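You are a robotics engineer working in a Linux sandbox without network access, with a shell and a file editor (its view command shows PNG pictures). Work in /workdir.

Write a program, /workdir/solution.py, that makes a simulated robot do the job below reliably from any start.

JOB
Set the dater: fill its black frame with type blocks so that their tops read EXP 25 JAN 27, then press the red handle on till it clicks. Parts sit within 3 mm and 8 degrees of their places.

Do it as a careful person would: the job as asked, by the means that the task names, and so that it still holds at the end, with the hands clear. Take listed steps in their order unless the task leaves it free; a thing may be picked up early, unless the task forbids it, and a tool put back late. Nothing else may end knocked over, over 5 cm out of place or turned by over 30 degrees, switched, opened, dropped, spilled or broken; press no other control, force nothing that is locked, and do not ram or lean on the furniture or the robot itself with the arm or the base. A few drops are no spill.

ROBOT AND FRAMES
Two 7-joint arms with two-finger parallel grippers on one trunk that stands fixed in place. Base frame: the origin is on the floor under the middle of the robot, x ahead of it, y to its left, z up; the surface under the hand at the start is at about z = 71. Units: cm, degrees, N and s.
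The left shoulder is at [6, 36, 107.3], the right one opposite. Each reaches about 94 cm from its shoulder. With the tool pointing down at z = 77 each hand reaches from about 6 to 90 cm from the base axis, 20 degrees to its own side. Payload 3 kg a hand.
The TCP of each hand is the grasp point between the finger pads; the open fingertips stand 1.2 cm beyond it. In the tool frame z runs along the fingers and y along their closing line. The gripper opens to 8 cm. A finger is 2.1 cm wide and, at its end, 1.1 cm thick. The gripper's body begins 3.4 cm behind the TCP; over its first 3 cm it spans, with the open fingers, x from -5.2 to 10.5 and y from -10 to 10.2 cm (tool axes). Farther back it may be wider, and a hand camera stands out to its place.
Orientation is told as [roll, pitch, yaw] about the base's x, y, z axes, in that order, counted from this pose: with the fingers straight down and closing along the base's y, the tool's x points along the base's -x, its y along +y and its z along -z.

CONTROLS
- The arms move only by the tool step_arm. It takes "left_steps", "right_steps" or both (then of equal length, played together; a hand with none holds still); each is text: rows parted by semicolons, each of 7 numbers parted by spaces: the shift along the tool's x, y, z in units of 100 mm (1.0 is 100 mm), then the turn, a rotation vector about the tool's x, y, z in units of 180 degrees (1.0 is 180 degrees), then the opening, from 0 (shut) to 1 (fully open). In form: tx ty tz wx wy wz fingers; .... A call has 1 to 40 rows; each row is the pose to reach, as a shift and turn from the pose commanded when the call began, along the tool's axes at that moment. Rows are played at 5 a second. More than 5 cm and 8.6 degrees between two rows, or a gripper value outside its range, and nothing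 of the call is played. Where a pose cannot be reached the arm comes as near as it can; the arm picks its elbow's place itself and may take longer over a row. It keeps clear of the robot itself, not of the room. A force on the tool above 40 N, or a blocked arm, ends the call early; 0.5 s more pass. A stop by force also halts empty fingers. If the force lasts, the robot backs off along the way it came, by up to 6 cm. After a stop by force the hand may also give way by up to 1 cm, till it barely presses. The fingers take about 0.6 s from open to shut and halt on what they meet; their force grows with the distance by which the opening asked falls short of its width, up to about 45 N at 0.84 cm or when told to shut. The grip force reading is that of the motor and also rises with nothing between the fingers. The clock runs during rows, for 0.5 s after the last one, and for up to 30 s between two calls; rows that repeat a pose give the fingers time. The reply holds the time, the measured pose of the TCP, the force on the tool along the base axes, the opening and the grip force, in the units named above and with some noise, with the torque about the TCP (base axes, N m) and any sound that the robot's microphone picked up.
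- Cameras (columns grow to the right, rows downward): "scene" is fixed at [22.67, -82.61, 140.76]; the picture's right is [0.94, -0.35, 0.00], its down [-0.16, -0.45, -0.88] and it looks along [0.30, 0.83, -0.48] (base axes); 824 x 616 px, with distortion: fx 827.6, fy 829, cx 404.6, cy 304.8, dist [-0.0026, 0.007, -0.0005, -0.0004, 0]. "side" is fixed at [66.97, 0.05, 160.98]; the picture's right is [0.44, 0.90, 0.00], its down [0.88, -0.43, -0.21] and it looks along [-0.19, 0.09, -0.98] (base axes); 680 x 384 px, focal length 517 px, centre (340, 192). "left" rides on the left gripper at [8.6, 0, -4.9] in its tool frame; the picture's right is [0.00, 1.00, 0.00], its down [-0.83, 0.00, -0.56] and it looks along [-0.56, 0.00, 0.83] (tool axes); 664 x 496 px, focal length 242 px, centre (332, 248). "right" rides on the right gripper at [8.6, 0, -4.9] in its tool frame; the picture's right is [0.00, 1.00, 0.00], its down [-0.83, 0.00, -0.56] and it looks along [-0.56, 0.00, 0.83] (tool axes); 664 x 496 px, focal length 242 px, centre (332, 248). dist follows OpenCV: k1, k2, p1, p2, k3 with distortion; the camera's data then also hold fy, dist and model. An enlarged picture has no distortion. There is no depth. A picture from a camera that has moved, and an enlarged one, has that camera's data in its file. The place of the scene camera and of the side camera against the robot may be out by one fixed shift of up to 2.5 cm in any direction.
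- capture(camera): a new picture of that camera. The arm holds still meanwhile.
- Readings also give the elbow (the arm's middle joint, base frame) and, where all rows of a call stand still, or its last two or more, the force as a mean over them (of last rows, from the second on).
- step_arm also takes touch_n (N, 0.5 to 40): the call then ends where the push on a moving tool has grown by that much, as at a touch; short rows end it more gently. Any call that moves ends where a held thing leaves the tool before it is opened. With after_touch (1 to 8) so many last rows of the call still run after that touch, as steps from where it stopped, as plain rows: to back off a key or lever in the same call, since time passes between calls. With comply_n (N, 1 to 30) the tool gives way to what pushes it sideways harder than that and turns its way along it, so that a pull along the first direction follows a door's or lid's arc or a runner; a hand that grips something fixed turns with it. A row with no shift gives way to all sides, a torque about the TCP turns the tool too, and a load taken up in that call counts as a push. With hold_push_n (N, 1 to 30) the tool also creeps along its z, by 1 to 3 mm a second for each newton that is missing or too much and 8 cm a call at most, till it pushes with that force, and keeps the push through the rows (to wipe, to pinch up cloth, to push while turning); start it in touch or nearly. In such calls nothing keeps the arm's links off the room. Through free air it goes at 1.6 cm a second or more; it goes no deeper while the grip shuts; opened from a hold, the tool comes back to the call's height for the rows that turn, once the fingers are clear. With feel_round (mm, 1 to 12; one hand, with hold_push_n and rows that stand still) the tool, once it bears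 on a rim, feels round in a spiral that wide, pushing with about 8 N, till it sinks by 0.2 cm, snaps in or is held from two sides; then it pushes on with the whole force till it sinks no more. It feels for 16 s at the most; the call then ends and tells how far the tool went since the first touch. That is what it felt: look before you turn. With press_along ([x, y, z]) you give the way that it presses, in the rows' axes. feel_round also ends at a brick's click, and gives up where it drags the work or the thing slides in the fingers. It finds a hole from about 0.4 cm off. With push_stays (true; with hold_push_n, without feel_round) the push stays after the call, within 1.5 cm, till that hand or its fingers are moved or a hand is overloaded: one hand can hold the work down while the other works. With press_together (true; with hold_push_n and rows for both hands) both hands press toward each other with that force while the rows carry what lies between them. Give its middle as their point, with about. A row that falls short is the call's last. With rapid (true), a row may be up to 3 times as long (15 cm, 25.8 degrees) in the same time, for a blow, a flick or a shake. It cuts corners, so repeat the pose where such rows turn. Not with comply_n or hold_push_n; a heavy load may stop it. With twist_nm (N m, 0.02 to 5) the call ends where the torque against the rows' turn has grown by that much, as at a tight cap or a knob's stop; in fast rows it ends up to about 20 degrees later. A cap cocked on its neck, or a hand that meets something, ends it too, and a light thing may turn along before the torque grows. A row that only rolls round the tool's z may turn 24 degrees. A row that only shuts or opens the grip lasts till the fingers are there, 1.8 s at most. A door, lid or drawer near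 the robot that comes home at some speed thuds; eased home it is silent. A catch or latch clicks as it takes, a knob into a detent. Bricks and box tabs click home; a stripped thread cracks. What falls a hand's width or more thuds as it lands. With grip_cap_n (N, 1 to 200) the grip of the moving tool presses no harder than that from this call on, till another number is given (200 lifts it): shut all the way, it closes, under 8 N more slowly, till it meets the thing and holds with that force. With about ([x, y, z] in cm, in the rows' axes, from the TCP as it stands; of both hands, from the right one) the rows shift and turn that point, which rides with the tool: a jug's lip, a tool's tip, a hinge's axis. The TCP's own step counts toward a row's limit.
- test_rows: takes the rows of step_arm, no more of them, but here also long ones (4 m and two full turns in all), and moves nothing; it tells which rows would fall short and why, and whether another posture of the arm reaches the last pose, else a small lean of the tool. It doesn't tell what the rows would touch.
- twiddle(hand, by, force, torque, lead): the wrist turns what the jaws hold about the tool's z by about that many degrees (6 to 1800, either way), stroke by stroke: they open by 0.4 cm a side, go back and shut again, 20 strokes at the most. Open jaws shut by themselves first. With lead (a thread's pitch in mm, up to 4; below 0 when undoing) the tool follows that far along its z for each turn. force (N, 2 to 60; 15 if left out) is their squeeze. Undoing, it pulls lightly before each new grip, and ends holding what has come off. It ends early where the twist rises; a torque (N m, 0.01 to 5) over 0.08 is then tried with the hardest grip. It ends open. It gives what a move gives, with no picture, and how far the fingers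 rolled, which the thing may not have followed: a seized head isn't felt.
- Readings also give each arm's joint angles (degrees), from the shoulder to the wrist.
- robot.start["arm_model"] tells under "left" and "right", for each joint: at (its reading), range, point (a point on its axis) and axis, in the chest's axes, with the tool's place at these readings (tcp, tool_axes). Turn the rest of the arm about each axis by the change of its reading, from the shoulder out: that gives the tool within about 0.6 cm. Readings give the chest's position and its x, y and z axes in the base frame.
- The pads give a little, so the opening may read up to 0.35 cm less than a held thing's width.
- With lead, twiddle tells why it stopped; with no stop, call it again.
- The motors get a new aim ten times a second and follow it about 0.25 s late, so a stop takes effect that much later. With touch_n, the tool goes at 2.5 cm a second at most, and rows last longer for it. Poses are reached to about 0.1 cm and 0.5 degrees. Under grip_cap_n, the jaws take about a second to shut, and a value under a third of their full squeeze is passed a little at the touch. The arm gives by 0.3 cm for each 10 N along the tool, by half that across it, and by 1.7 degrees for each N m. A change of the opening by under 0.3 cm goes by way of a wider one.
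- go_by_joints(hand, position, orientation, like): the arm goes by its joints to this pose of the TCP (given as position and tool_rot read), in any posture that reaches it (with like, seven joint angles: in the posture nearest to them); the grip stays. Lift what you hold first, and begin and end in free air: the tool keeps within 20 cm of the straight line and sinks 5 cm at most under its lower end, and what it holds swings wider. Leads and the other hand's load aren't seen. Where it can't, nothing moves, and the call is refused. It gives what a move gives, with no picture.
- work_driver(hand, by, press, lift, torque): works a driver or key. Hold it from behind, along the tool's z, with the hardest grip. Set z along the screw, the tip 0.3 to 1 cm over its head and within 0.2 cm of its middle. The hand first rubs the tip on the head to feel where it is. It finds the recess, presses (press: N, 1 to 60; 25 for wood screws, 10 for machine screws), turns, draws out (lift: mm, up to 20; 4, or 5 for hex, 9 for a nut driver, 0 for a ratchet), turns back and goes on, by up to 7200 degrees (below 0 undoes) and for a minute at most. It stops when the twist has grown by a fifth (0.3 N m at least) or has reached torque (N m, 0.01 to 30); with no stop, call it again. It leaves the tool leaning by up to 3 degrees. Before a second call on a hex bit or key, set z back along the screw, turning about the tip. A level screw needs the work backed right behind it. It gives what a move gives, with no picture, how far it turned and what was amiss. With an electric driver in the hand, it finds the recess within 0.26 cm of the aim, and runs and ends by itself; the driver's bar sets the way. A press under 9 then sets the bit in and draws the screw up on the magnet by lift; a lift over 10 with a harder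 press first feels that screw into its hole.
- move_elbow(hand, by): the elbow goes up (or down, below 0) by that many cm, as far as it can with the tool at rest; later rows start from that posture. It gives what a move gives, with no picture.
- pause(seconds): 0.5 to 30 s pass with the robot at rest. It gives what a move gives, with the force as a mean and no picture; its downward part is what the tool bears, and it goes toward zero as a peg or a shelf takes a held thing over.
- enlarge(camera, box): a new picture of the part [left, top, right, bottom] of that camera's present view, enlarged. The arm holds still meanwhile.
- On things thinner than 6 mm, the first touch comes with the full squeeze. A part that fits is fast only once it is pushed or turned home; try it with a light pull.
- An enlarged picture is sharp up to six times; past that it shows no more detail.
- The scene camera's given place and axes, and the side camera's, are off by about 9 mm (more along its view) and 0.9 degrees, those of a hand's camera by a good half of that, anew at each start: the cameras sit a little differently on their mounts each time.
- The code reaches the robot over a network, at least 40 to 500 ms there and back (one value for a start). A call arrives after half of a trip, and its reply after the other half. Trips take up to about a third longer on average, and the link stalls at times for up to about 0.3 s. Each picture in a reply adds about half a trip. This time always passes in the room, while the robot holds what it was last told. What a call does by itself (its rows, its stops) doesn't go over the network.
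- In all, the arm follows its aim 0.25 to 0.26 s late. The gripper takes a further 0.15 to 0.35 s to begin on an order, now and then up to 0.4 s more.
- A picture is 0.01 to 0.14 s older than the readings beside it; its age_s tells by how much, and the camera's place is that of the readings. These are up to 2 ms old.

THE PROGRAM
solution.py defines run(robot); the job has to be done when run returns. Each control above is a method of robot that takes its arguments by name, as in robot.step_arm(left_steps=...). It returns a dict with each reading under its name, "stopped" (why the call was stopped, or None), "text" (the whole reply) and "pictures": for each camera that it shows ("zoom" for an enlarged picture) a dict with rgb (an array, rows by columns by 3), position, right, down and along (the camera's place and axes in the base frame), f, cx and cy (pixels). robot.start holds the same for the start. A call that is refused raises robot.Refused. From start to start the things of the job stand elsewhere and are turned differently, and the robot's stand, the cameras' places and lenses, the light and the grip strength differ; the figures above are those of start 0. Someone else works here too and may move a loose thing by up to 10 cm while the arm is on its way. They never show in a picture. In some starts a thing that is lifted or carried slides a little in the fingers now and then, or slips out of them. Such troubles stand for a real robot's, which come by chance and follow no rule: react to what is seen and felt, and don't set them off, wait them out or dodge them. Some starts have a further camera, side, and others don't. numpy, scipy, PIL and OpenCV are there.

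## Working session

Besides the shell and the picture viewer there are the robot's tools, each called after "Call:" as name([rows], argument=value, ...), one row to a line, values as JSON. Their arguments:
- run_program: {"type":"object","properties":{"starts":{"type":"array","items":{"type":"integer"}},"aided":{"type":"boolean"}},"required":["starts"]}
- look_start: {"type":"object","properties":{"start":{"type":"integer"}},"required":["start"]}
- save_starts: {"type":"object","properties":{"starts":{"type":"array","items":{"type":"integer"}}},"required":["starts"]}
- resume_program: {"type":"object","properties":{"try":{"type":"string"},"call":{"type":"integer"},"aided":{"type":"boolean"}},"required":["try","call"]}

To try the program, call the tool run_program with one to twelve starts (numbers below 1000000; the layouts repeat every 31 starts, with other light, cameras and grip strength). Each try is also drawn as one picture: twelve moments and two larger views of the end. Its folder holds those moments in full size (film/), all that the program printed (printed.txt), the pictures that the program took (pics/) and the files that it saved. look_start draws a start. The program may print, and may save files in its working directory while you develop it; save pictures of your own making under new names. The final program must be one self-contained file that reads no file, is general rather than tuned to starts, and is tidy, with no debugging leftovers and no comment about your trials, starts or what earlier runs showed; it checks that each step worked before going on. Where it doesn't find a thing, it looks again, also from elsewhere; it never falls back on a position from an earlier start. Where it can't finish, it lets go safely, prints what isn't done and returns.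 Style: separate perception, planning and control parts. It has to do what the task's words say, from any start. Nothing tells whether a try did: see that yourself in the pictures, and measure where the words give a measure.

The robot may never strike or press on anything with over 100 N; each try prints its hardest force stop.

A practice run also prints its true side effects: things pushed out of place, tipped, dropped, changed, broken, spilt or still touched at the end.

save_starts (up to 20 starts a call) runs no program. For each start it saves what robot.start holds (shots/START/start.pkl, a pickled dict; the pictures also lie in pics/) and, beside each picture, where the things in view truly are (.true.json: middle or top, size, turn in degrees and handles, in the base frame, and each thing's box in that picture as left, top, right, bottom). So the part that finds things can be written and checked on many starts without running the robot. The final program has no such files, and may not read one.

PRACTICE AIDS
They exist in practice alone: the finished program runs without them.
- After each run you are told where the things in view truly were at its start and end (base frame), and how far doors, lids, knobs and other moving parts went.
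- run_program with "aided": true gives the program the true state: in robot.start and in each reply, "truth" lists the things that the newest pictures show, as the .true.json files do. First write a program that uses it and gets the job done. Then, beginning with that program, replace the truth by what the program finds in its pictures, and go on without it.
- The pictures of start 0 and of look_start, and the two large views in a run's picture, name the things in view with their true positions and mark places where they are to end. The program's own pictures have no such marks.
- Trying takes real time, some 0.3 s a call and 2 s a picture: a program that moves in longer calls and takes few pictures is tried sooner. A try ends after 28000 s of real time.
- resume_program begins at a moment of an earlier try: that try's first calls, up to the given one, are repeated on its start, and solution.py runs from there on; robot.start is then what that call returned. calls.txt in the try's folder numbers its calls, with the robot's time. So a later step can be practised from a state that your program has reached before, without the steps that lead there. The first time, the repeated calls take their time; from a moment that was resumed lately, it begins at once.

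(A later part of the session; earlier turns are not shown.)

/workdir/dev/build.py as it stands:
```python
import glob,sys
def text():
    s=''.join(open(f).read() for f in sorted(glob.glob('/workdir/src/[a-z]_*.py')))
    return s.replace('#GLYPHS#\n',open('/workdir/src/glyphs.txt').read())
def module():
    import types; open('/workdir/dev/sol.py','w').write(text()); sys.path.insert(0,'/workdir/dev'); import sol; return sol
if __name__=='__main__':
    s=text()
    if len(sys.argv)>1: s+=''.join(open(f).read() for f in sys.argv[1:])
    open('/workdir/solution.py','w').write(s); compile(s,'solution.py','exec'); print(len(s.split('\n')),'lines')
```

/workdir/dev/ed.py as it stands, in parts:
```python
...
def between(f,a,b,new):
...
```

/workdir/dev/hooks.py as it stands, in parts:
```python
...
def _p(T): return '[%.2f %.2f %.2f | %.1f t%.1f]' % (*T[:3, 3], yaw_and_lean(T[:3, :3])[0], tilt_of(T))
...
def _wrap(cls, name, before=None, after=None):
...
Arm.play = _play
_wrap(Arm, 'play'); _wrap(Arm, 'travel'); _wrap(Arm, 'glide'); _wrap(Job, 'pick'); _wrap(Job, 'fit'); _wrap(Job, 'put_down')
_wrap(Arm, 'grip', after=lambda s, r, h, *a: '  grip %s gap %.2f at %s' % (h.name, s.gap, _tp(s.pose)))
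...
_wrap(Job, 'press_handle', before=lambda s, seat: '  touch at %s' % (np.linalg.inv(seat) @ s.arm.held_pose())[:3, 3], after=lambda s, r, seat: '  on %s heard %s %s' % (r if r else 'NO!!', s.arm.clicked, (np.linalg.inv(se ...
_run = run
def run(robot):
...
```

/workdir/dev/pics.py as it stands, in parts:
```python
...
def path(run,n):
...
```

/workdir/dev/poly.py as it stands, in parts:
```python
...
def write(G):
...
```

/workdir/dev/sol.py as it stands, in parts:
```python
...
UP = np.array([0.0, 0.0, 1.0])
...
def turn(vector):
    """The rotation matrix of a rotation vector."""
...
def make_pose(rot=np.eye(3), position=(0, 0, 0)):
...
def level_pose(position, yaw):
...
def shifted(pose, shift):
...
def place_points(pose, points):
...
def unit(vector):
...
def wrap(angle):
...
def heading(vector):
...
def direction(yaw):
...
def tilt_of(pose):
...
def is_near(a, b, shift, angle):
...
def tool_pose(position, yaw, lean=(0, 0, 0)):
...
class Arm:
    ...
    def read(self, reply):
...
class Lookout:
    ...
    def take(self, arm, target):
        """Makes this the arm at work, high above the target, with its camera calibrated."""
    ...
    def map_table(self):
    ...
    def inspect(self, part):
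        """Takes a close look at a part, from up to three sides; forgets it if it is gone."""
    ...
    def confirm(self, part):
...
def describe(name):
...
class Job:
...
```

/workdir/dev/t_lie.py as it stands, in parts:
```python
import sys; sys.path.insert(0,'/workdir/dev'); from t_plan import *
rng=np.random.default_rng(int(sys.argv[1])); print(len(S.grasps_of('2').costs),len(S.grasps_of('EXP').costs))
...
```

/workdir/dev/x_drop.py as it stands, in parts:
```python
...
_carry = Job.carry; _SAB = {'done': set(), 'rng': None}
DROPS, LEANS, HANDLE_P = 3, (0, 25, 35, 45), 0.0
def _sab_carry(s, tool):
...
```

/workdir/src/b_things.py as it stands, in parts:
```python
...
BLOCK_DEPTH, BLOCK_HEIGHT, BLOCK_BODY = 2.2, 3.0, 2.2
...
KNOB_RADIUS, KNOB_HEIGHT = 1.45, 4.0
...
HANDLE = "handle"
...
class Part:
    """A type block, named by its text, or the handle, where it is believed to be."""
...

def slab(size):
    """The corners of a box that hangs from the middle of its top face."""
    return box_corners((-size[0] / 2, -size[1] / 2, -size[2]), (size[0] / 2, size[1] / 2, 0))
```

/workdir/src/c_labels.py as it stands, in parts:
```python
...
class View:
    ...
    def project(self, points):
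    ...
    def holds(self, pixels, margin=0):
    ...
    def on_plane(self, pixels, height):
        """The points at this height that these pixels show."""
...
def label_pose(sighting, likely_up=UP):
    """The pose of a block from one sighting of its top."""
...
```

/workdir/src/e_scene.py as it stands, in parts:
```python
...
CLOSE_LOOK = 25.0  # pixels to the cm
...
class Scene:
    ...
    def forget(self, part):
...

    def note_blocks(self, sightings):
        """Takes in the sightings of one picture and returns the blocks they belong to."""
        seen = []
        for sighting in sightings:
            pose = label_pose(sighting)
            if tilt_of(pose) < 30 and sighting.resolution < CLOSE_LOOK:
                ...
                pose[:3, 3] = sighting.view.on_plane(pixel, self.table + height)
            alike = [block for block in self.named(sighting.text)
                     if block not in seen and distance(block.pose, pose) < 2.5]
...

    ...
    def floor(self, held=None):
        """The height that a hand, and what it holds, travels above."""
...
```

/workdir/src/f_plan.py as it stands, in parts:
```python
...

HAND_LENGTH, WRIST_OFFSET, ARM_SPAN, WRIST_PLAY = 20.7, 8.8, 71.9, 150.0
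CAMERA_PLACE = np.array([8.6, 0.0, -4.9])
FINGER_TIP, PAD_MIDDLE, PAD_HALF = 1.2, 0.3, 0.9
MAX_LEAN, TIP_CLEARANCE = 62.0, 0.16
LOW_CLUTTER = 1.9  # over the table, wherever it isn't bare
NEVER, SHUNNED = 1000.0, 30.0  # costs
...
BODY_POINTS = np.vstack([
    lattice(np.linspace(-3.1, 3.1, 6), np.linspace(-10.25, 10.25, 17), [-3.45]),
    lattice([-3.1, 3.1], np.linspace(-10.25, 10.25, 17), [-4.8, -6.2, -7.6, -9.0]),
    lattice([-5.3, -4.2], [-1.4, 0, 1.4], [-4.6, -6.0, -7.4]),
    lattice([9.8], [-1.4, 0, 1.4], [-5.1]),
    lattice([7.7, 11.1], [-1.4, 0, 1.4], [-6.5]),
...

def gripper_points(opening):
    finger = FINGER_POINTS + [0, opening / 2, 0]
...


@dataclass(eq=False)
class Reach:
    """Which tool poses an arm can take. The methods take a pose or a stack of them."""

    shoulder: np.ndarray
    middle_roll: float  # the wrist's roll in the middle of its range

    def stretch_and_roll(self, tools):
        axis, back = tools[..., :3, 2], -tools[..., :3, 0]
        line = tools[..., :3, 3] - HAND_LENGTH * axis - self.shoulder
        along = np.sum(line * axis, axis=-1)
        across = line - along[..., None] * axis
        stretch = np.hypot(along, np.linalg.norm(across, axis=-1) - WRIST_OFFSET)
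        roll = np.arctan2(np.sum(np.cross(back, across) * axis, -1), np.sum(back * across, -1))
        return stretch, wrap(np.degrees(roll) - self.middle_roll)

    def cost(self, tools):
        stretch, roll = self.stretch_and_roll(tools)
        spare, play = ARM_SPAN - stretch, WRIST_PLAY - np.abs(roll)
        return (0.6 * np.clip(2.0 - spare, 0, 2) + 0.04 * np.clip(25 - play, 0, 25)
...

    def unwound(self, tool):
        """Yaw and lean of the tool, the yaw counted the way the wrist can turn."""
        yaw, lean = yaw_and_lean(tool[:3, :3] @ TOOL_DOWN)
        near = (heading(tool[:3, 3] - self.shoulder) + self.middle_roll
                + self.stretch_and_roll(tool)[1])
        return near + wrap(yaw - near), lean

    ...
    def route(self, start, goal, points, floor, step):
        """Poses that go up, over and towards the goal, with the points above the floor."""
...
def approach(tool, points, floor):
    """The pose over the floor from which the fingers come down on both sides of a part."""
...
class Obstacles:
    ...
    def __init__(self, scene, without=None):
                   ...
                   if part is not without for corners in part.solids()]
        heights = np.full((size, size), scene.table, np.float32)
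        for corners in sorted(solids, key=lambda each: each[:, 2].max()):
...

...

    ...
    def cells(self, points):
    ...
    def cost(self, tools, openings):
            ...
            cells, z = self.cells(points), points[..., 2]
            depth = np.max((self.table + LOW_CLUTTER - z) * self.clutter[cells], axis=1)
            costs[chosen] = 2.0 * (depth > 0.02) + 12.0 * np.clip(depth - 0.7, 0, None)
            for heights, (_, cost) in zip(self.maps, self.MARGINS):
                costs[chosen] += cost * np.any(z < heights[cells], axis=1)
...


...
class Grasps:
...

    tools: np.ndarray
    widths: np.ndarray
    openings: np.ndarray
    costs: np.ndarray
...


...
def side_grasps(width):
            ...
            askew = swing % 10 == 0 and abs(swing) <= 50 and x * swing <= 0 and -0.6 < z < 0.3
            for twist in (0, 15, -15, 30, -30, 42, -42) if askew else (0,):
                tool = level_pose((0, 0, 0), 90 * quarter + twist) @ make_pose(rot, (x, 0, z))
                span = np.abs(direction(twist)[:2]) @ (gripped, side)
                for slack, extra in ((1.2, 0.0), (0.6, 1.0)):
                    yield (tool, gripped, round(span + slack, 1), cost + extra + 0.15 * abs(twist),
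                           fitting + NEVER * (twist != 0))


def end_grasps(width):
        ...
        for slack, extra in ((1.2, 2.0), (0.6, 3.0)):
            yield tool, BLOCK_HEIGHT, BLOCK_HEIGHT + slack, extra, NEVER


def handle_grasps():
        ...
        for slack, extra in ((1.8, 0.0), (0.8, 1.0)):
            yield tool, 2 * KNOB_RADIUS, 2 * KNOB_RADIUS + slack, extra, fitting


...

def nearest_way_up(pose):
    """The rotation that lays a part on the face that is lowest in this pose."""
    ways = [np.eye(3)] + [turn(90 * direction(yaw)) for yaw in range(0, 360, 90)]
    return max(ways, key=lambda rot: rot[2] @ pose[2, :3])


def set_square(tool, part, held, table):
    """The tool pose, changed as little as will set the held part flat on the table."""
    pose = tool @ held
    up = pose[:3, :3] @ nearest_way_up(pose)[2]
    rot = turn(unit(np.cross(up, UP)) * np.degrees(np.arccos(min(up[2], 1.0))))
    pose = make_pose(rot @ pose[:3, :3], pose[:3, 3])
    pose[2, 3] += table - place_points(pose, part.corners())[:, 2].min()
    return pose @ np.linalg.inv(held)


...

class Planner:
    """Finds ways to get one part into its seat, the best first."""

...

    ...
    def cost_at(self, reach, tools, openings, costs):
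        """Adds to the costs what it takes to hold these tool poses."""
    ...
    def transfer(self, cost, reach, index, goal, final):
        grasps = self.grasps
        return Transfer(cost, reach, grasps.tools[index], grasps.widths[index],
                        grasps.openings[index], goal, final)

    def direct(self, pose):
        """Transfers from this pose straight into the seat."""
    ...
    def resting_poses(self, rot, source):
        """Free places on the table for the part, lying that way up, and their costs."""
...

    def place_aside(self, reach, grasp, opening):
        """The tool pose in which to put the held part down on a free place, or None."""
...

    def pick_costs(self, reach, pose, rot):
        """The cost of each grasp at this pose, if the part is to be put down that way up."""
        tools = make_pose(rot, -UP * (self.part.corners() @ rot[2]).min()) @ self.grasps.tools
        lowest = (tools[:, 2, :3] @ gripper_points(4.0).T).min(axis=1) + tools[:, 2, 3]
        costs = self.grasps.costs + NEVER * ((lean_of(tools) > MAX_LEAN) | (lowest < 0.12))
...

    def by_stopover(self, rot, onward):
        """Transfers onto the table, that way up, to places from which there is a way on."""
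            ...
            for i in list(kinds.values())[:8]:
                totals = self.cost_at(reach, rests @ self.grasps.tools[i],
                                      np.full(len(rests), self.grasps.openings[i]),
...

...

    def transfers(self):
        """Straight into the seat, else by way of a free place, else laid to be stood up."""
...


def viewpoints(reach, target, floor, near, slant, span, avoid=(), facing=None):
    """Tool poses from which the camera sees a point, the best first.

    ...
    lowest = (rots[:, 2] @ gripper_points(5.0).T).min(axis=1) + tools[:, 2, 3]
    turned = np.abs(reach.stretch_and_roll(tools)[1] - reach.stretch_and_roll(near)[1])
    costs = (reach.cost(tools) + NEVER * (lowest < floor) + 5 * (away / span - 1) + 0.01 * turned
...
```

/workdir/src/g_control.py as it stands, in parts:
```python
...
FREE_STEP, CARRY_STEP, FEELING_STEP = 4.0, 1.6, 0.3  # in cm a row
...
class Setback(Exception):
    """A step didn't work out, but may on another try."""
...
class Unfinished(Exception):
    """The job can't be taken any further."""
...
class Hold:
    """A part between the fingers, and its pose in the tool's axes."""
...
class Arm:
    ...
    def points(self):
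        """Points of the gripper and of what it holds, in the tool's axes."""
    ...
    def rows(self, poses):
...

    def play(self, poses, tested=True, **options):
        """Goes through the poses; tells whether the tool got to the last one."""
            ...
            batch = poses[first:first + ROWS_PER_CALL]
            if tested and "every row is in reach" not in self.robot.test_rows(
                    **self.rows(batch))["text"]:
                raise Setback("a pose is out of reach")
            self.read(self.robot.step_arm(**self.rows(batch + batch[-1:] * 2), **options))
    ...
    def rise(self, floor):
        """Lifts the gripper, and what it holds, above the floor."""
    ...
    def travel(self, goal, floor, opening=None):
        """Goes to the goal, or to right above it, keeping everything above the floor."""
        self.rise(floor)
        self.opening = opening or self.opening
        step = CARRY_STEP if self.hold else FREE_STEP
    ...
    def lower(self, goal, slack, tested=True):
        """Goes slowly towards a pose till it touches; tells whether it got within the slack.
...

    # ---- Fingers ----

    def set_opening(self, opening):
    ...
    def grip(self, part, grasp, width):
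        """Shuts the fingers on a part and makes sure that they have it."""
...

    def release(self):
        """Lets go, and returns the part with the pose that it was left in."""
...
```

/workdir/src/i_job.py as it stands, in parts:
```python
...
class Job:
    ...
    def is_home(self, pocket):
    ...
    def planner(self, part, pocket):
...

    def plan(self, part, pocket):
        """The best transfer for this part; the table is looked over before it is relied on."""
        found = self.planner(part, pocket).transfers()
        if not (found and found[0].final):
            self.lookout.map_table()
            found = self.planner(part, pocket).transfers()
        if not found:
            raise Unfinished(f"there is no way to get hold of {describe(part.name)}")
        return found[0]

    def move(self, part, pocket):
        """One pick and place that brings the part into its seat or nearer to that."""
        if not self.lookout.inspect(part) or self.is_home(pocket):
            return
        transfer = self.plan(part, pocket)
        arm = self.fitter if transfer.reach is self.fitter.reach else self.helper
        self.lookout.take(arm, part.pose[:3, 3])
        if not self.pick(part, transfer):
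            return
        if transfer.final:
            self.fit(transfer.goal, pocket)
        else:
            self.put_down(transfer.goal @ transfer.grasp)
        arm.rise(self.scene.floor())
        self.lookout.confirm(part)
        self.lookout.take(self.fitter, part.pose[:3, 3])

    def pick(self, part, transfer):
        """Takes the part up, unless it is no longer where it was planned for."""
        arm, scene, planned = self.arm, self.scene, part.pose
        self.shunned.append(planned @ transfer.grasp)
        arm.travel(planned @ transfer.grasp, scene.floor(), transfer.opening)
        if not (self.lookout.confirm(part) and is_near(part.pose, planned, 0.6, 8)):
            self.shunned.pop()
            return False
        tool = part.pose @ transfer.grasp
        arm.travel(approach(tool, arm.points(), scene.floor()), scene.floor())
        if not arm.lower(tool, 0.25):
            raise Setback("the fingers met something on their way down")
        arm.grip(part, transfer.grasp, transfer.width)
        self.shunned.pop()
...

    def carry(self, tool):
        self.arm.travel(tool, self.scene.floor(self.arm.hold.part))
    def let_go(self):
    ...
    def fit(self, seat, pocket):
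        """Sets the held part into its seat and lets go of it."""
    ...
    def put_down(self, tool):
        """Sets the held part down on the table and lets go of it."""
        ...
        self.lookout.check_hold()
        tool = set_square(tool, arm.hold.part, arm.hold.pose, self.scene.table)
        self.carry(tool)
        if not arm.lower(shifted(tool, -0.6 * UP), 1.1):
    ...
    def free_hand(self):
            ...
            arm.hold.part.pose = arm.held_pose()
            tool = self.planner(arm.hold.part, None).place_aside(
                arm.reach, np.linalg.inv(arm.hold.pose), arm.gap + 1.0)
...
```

```bash
cd /workdir && cp -r src /tmp/src_before_G && cat > /tmp/e.py <<'EOF'
import sys; sys.path.insert(0,'/workdir/dev'); from ed import *
# ---- things: laying flat
sub('b_things.py','''def slab(size):''','''def nearest_way_up(pose):
    """The rotation that lays a part on the face that is lowest in this pose."""
    ways = [np.eye(3)] + [turn(90 * direction(yaw)) for yaw in range(0, 360, 90)]
    return max(ways, key=lambda rot: rot[2] @ pose[2, :3])


def laid_flat(part, pose, table):
    """The pose, changed as little as will have the part rest flat on the table."""
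    up = pose[:3, :3] @ nearest_way_up(pose)[2]
    rot = turn(unit(np.cross(up, UP)) * np.degrees(np.arccos(min(up[2], 1.0))))
    flat = make_pose(rot @ pose[:3, :3], pose[:3, 3])
    return shifted(flat, UP * (table - place_points(flat, part.corners())[:, 2].min()))


def slab(size):''')
between('f_plan.py','def nearest_way_up','@dataclass\nclass Transfer','')
between('e_scene.py','    def note_blocks','            alike = [','''    def block_pose(self, sighting):
        """The pose of a sighted block, made surer by the heights at which blocks rest."""
        pose = label_pose(sighting)
        pixel = sighting.view.project(pose[:3, 3])
        flat = laid_flat(Part(sighting.text, pose), pose, self.table)
        if is_near(flat, pose, 0.2, 2.5):
            pose, height = flat, flat[2, 3]
        elif tilt_of(pose) < 30 and sighting.resolution < CLOSE_LOOK:
            height = self.table + np.clip(pose[2, 3] - self.table, BLOCK_HEIGHT, BLOCK_HEIGHT + 0.6)
        else:
            return pose
        return make_pose(pose[:3, :3], sighting.view.on_plane(pixel, height))

    def note_blocks(self, sightings):
        """Takes in the sightings of one picture and returns the blocks they belong to."""
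        seen = []
        for sighting in sightings:
            pose = self.block_pose(sighting)
''')
# ---- reach
sub('f_plan.py','''HAND_LENGTH, WRIST_OFFSET, ARM_SPAN, WRIST_PLAY = 20.7, 8.8, 71.9, 150.0
''','''UPPER_ARM, FOREARM, WRIST_OFFSET, HAND_LENGTH = 32.65, 39.25, 8.8, 20.7
WRIST_PLAY, WRIST_BACKWARD = 150.0, 20.0  # how far it rolls each way, and bends back
''')
sub('f_plan.py','LOW_CLUTTER = 1.9  # over the table, wherever it isn\'t bare','LOW_CLUTTER, TALL_CLUTTER = 1.9, 4.0  # likely and possible heights where the table isn\'t bare')
between('f_plan.py','    def stretch_and_roll','    def unwound','''    def posture(self, tools):
        """The distance from shoulder to wrist, and the wrist's roll and bend."""
        axis, back = tools[..., :3, 2], -tools[..., :3, 0]
        line = tools[..., :3, 3] - HAND_LENGTH * axis - self.shoulder
        along = np.sum(line * axis, axis=-1)
        across = line - along[..., None] * axis
        aside = np.linalg.norm(across, axis=-1) - WRIST_OFFSET
        stretch = np.hypot(along, aside)
        roll = np.arctan2(np.sum(np.cross(back, across) * axis, -1), np.sum(back * across, -1))
        cosine = (stretch ** 2 + FOREARM ** 2 - UPPER_ARM ** 2) / (2 * stretch * FOREARM)
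        bend = np.arctan2(aside, along) - np.arccos(np.clip(cosine, -1, 1))
        return stretch, wrap(np.degrees(roll) - self.middle_roll), np.degrees(bend)

    def roll(self, tools):
        return self.posture(tools)[1]

    def cost(self, tools):
        stretch, roll, bend = self.posture(tools)
        spare, play = UPPER_ARM + FOREARM - stretch, WRIST_PLAY - np.abs(roll)
        return (0.6 * np.clip(2.0 - spare, 0, 2) + 0.04 * np.clip(25 - play, 0, 25)
                + 0.05 * np.clip(-bend, 0, None)
                + NEVER * ((spare < 0.25) | (play < 0) | (bend < -WRIST_BACKWARD)))

''')
sub('f_plan.py','''        near = (heading(tool[:3, 3] - self.shoulder) + self.middle_roll
                + self.stretch_and_roll(tool)[1])
''','''        near = heading(tool[:3, 3] - self.shoulder) + self.middle_roll + self.roll(tool)
''')
sub('f_plan.py','reach.stretch_and_roll(tools)[1] - reach.stretch_and_roll(near)[1]','reach.roll(tools) - reach.roll(near)')
sub('f_plan.py','''            depth = np.max((self.table + LOW_CLUTTER - z) * self.clutter[cells], axis=1)
            costs[chosen] = 2.0 * (depth > 0.02) + 12.0 * np.clip(depth - 0.7, 0, None)
''','''            over = np.where(self.clutter[cells], z - self.table, np.inf)
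            lowest, body = over.min(axis=1), over[:, -len(BODY_POINTS):].min(axis=1)
            costs[chosen] = (2.0 * (lowest < LOW_CLUTTER - 0.02)
                             + 12.0 * np.clip(LOW_CLUTTER - 0.7 - lowest, 0, None)
                             + 2.0 * np.clip(TALL_CLUTTER - body, 0, None))
''')
# ---- grasps with their squared holds
sub('f_plan.py','''    tools: np.ndarray
    widths''','''    tools: np.ndarray
    holds: np.ndarray  # the same, once the pads have turned the part square to them
    widths''')
sub('f_plan.py','''            for twist in (0, 15, -15, 30, -30, 42, -42) if askew else (0,):
                tool = level_pose((0, 0, 0), 90 * quarter + twist) @ make_pose(rot, (x, 0, z))
''','''            hold = level_pose((0, 0, 0), 90 * quarter) @ make_pose(rot, (x, 0, z))
            for twist in (0, 15, -15, 30, -30, 42, -42) if askew else (0,):
                tool = level_pose((0, 0, 0), twist) @ hold
''')
sub('f_plan.py','''                    yield (tool, gripped, round(span + slack, 1), cost + extra + 0.15 * abs(twist),
                           fitting + NEVER * (twist != 0))''','''                    yield (tool, hold, gripped, round(span + slack, 1),
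                           cost + extra + 0.15 * abs(twist), fitting + NEVER * (twist != 0))''')
sub('f_plan.py','yield tool, BLOCK_HEIGHT,','yield tool, tool, BLOCK_HEIGHT,')
sub('f_plan.py','yield tool, 2 * KNOB_RADIUS,','yield tool, tool, 2 * KNOB_RADIUS,')
between('f_plan.py','@dataclass\nclass Transfer','class Planner','''@dataclass
class Transfer:
    """One step for a part: into its seat, or to a place on the table from which it gets there.

    grasp and hold are the tool's pose in the part's axes before and after the fingers shut.
    With no width to grip, the part is dragged under the fingertips.
    """

    cost: float
    reach: Reach
    grasp: np.ndarray
    hold: np.ndarray
    width: float
    opening: float
    goal: np.ndarray
    final: bool


''')
sub('f_plan.py','grasps.tools[index], grasps.widths[index],\n','grasps.tools[index], grasps.holds[index], grasps.widths[index],\n')
between('f_plan.py','    def place_aside','    def pick_costs','''    def places_aside(self, reach, hold, opening):
        """Tool poses in which to put the held part down on a free place, the best first."""
        pose = self.part.pose
        rests, costs = self.resting_poses(nearest_way_up(pose), pose[:3, 3])
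        costs += 0.3 * (3 - np.sum(rests[:, :3, :3] * pose[:3, :3], axis=(1, 2)))
        costs = self.cost_at(reach, rests @ hold, np.full(len(rests), opening), costs)
        return [rests[i] @ hold for i in np.argsort(costs) if costs[i] < NEVER]

''')
sub('f_plan.py','.min()) @ self.grasps.tools\n','.min()) @ self.grasps.holds\n')
sub('f_plan.py','totals = self.cost_at(reach, rests @ self.grasps.tools[i],','totals = self.cost_at(reach, rests @ self.grasps.holds[i],')
between('f_plan.py','    def transfers','def viewpoints','''    def by_dragging(self):
        """Transfers that pull a hemmed-in part over the table to where there is room."""
        pose, obstacles = self.part.pose, self.obstacles
        corners = place_points(pose, self.part.corners())
        middle = (corners.min(axis=0) + corners.max(axis=0)) / 2
        outline = np.vstack([middle + t * (corners - middle) for t in (0.3, 0.6, 0.9)])
        shifts = np.array([length * direction(yaw) for yaw in range(0, 360, 15)
                           for length in (2, 3, 4.5, 6, 8)])
        swept = obstacles.cells(outline + np.linspace(0.15, 1, 12)[:, None, None, None]
                                * shifts[:, None])
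        costs = (0.3 * np.linalg.norm(shifts, axis=1) + 20 * obstacles.clutter[swept].mean((0, 2))
                 + 1.5 * np.clip(4.0 - obstacles.room[obstacles.cells(middle + shifts)], 0, None)
                 + NEVER * (obstacles.heights[swept] > corners[:, 2].min() + 0.3).any((0, 2)))
        tip = (*middle[:2], corners[:, 2].max() + FINGER_TIP)
        tools = np.array([tool_pose(tip, yaw) for yaw in range(0, 360, 15)])
        found = []
        for i in [i for i in np.argsort(costs)[:6] if costs[i] < NEVER]:
            totals = np.full(len(tools), costs[i] + 3 * self.STOPOVER)
            for share in np.linspace(0, 1, 4):
                totals = self.cost_at(self.fitter, make_pose(position=share * shifts[i]) @ tools,
                                      np.zeros(len(tools)), totals)
            grasp = np.linalg.inv(pose) @ tools[totals.argmin()]
            found.append(Transfer(totals.min(), self.fitter, grasp, grasp, 0.0, 0.0,
                                  shifted(pose, shifts[i]), False))
        return [each for each in found if each.cost < NEVER]

    def transfers(self):
        """Straight into the seat, else stood on a free place, else laid there, else dragged."""
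        found = self.direct(self.part.pose)
        if not found or found[0].cost > self.STOPOVER:
            found += self.by_stopover(np.eye(3), self.cost_of_fitting)
        if tilt_of(self.part.pose) > 45 and all(each.cost > 3 * self.STOPOVER for each in found):
            found += self.by_stopover(nearest_way_up(self.part.pose), self.cost_of_standing_up)
        if self.part.name != HANDLE and all(each.cost > 6 * self.STOPOVER for each in found):
            found += self.by_dragging()
        return sorted(found, key=lambda each: each.cost)


''')
sub('f_plan.py','''        heights = np.full((size, size), scene.table, np.float32)''','''        self.heights = heights = np.full((size, size), scene.table, np.float32)''')
# ---- control
sub('g_control.py','''    def play(self, poses, tested=True, **options):''','''    def in_reach(self, poses):
        return "every row is in reach" in self.robot.test_rows(**self.rows(poses))["text"]

    def choose(self, ways, floor):
        """The number of the first series of stops that the arm can go to in turn, or None."""
        failed = []
        for number, stops in enumerate(ways):
            if any(all(is_near(a, b, 5, 15) for a, b in zip(stops, other)) for other in failed):
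                continue
            poses = [self.aim]
            for stop in stops:
                poses += self.reach.route(poses[-1], stop, self.points(), floor, FREE_STEP) + [stop]
            if self.in_reach(poses[::-(1 + len(poses) // 40)][::-1] + poses[-1:] * 0):
                return number
            failed.append(stops)
        return None

    def play(self, poses, tested=True, **options):'''.replace(' + poses[-1:] * 0',''))
sub('g_control.py','''            if tested and "every row is in reach" not in self.robot.test_rows(
                    **self.rows(batch))["text"]:
''','''            if tested and not self.in_reach(batch):
''')
sub('g_control.py','self.opening = opening or self.opening','self.opening = self.opening if opening is None else opening')
sub('g_control.py','''    # ---- Fingers ----
''','''    def drag(self, shift):
        """Moves sideways while it bears lightly on what is under the fingertips."""
        poses = self.reach.line(self.aim, shifted(self.aim, shift), 0.45)
        self.play([self.aim] * 2 + poses, tested=False, hold_push_n=3)
        self.aim = self.pose

    # ---- Fingers ----
''')
between('g_control.py','    def grip','    def release','''    def grip(self, part, hold, width):
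        """Shuts the fingers on a part and makes sure that they have it."""
        opening, pose = self.opening, np.linalg.inv(hold)
        pose[[0, 2], 3] = (np.linalg.inv(self.pose) @ part.pose)[[0, 2], 3]
        self.set_opening(0.0)
        if not -0.45 < self.gap - width < 0.3:
            self.set_opening(opening)
            raise Setback("the fingers did not close squarely on the part")
        self.hold = Hold(part, pose, width)

''')
# ---- job
between('i_job.py','    def plan(self','    def carry','''    def plan(self, part, pocket):
        """The best transfer that is in reach; its arm is then the one at work."""
        found = self.planner(part, pocket).transfers()
        if not (found and found[0].final):
            self.lookout.map_table()
            found = self.planner(part, pocket).transfers()
        while found:
            arm = self.fitter if found[0].reach is self.fitter.reach else self.helper
            own = [each for each in found if each.reach is arm.reach]
            found = [each for each in found if each.reach is not arm.reach]
            self.lookout.take(arm, part.pose[:3, 3])
            number = arm.choose(((part.pose @ each.grasp, each.goal @ each.hold) for each in own),
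                                self.scene.floor())
            if number is not None:
                return own[number]
        raise Unfinished(f"there is no way to get hold of {describe(part.name)}")

    def move(self, part, pocket):
        """One step that brings the part into its seat or nearer to that."""
        if not self.lookout.inspect(part) or self.is_home(pocket):
            return
        transfer = self.plan(part, pocket)
        if not self.reach_for(part, transfer):
            return
        if transfer.width == 0:
            self.drag(part, transfer.goal)
        else:
            self.pick(part, transfer)
            if transfer.final:
                self.fit(transfer.goal, pocket)
            else:
                self.put_down(transfer.goal @ transfer.hold)
        self.arm.rise(self.scene.floor())
        self.lookout.confirm(part)
        self.lookout.take(self.fitter, part.pose[:3, 3])

    def reach_for(self, part, transfer):
        """Brings the fingers to the part, unless it is no longer where it was planned for."""
        arm, scene, planned = self.arm, self.scene, part.pose
        self.shunned.append(planned @ transfer.grasp)
        arm.travel(planned @ transfer.grasp, scene.floor(), transfer.opening)
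        if not (self.lookout.confirm(part) and is_near(part.pose, planned, 0.6, 8)):
            self.shunned.pop()
            return False
        tool = part.pose @ transfer.grasp
        arm.travel(approach(tool, arm.points(), scene.floor()), scene.floor())
        if not arm.lower(tool, 0.25):
            raise Setback("the fingers met something on their way down")
        return True

    def pick(self, part, transfer):
        self.arm.grip(part, transfer.hold, transfer.width)
        self.shunned.pop()
        self.scene.forget(part)

    def drag(self, part, goal):
        self.arm.drag((goal - part.pose)[:3, 3] * (1, 1, 0))
        part.pose, part.resolution = goal, 0.0

''')
sub('i_job.py','''        tool = set_square(tool, arm.hold.part, arm.hold.pose, self.scene.table)
''','''        rest = laid_flat(arm.hold.part, tool @ arm.hold.pose, self.scene.table)
        tool = rest @ np.linalg.inv(arm.hold.pose)
''')
between('i_job.py','            tool = self.planner(arm.hold.part, None)','        arm.rise(self.scene.floor())\n\n    def withdraw','''            tools = self.planner(arm.hold.part, None).places_aside(
                arm.reach, np.linalg.inv(arm.hold.pose), arm.gap + 1.0)
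            number = arm.choose(zip(tools), self.scene.floor())
            with suppress(Setback, Dropped):
                if number is None or last_try:
                    arm.lower(shifted(arm.aim, UP * (self.scene.table - arm.aim[2, 3])), 0, False)
                    self.let_go()
                else:
                    self.put_down(tools[number])
''')
EOF
python3 /tmp/e.py && export OMP_NUM_THREADS=1 OPENBLAS_NUM_THREADS=1 && timeout 560 python3 dev/t_lie.py 1 14
```

```text
21768 25320
1 22 1 [71.2  8.7 71.7] room 1.2 20s 2* 21.6/0>0 t89 w0.0 | 2* 23.0/0>0 t89 w2.2 | 2* 21.2/35>54 t0 w2.2 | 2 0.8/0>0 t0 w2.2
2 10 0 [77.2 -7.1 72.1] room 2.2 19s 2*R 28.3/0>0 t89 w1.4 | 2* 24.4/30>59 t0 w1.4 | 2 0.8/0>0 t0 w2.2
3 7 3 [64.1  3.  72.4] room 2.9 5s EXP*R 19.7/54>34 t0 w2.2 | EXP 0.0/0>0 t0 w2.2
4 6 3 [66.3 19.  71.7] room 0.2 18s 5* 24.4/0>0 t89 w0.0 | 5* 21.9/0>0 t89 w2.2 | 5* 18.0/34>54 t0 w2.2 | 5 0.0/0>0 t0 w2.2
5 8 1 [74.3 12.9 72.4] room 3.0 15s EXP* 20.6/0>0 t89 w3.0 | EXP* 13.7/30>59 t0 w2.2 | EXP 0.0/0>0 t0 w2.2
6 20 2 [61.4 -2.7 72.1] room 1.7 18s 2* 25.6/15>15 t89 w1.4 | 2* 16.7/35>54 t0 w1.4 | 2 0.0/0>0 t0 w2.2
7 19 1 [70.8 15.6 71.7] room 1.5 13s 2* 25.1/14>14 t89 w2.2 | 2* 18.9/35>54 t0 w2.2 | 2 1.0/0>0 t0 w2.2
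8 5 3 [59.1 18.1 71.7] room 0.2 14s 5* 24.9/0>0 t89 w0.0 | 5* 36.5/29>29 t89 w3.0 | 5* 17.6/35>54 t0 w2.2 | 5 0.0/0>0 t0 w2.2
9 22 1 [71.7  3.8 71.7] room 0.9 24s 2* 22.9/0>0 t89 w2.2 | 2* 21.1/35>54 t0 w2.2 | 2 0.8/0>0 t0 w2.2
10 21 0 [77.9 24.  72.1] room 0.5 14s 2* 21.9/0>0 t89 w0.0 | 2* 19.1/0>0 t89 w1.4 | 2* 18.0/35>55 t0 w1.4 | 2 1.6/0>0 t0 w2.2
11 6 3 [60.4  5.7 72.4] room 0.4 17s EXP* 24.8/24>24 t89 w2.2 | EXP* 14.0/34>55 t0 w2.2 | EXP 0.0/0>0 t0 w2.2
12 9 3 [ 55.2 -10.8  72.4] room 0.7 18s EXP* 21.9/0>0 t89 w0.0 | EXP* 19.1/0>0 t89 w2.2 | EXP* 12.6/35>55 t0 w2.2 | EXP 0.0/0>0 t0 w2.2
13 16 2 [67.5  8.2 72.1] room 1.4 21s JAN* 37.6/30>30 t89 w3.0 | JAN* 15.8/35>54 t0 w2.8 | JAN 0.7/0>0 t0 w2.2
14 20 2 [55.7 -8.5 72.1] room 2.1 20s 7* 23.2/30>59 t0 w1.4 | 7 0.0/0>0 t0 w2.2
```

```bash
cd /workdir && python3 - <<'EOF'
f='/workdir/dev/hooks.py'; s=open(f).read()
s=s.replace("_wrap(Job, 'pick');","_wrap(Job, 'pick'); _wrap(Job, 'reach_for'); _wrap(Job, 'drag', before=lambda s, p, g: '!! drag %s -> %s' % (_p(p.pose), _p(g)));")
s=s.replace("_run = run","""_plan = Job.plan
def _plan_dump(s, part, pocket):
    try: return _plan(s, part, pocket)
    finally:
        if tilt_of(part.pose) > 20: _ST['d'] = _ST.get('d', 0) + 1; _pk.dump(dict(table=s.scene.table, frame=s.scene.frame, bare=s.scene.bare, parts=[(p.name, p.pose) for p in s.scene.parts], part=s.scene.parts.index(part), pocket=pocket), open('scene%d.pkl' % _ST['d'], 'wb'))
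Job.plan = _plan_dump
_run = run""")
open(f,'w').write(s)
f='/workdir/dev/x_drop.py'; s=open(f).read()
s=s.replace("DROPS, LEANS, HANDLE_P = 3, (0, 25, 35, 45), 0.0","DROPS, LEANS, HANDLE_P = 2, (30, 40), 0.0")
open(f,'w').write(s)
EOF
python3 dev/build.py dev/hooks.py dev/x_drop.py
```

```text
2048 lines
```

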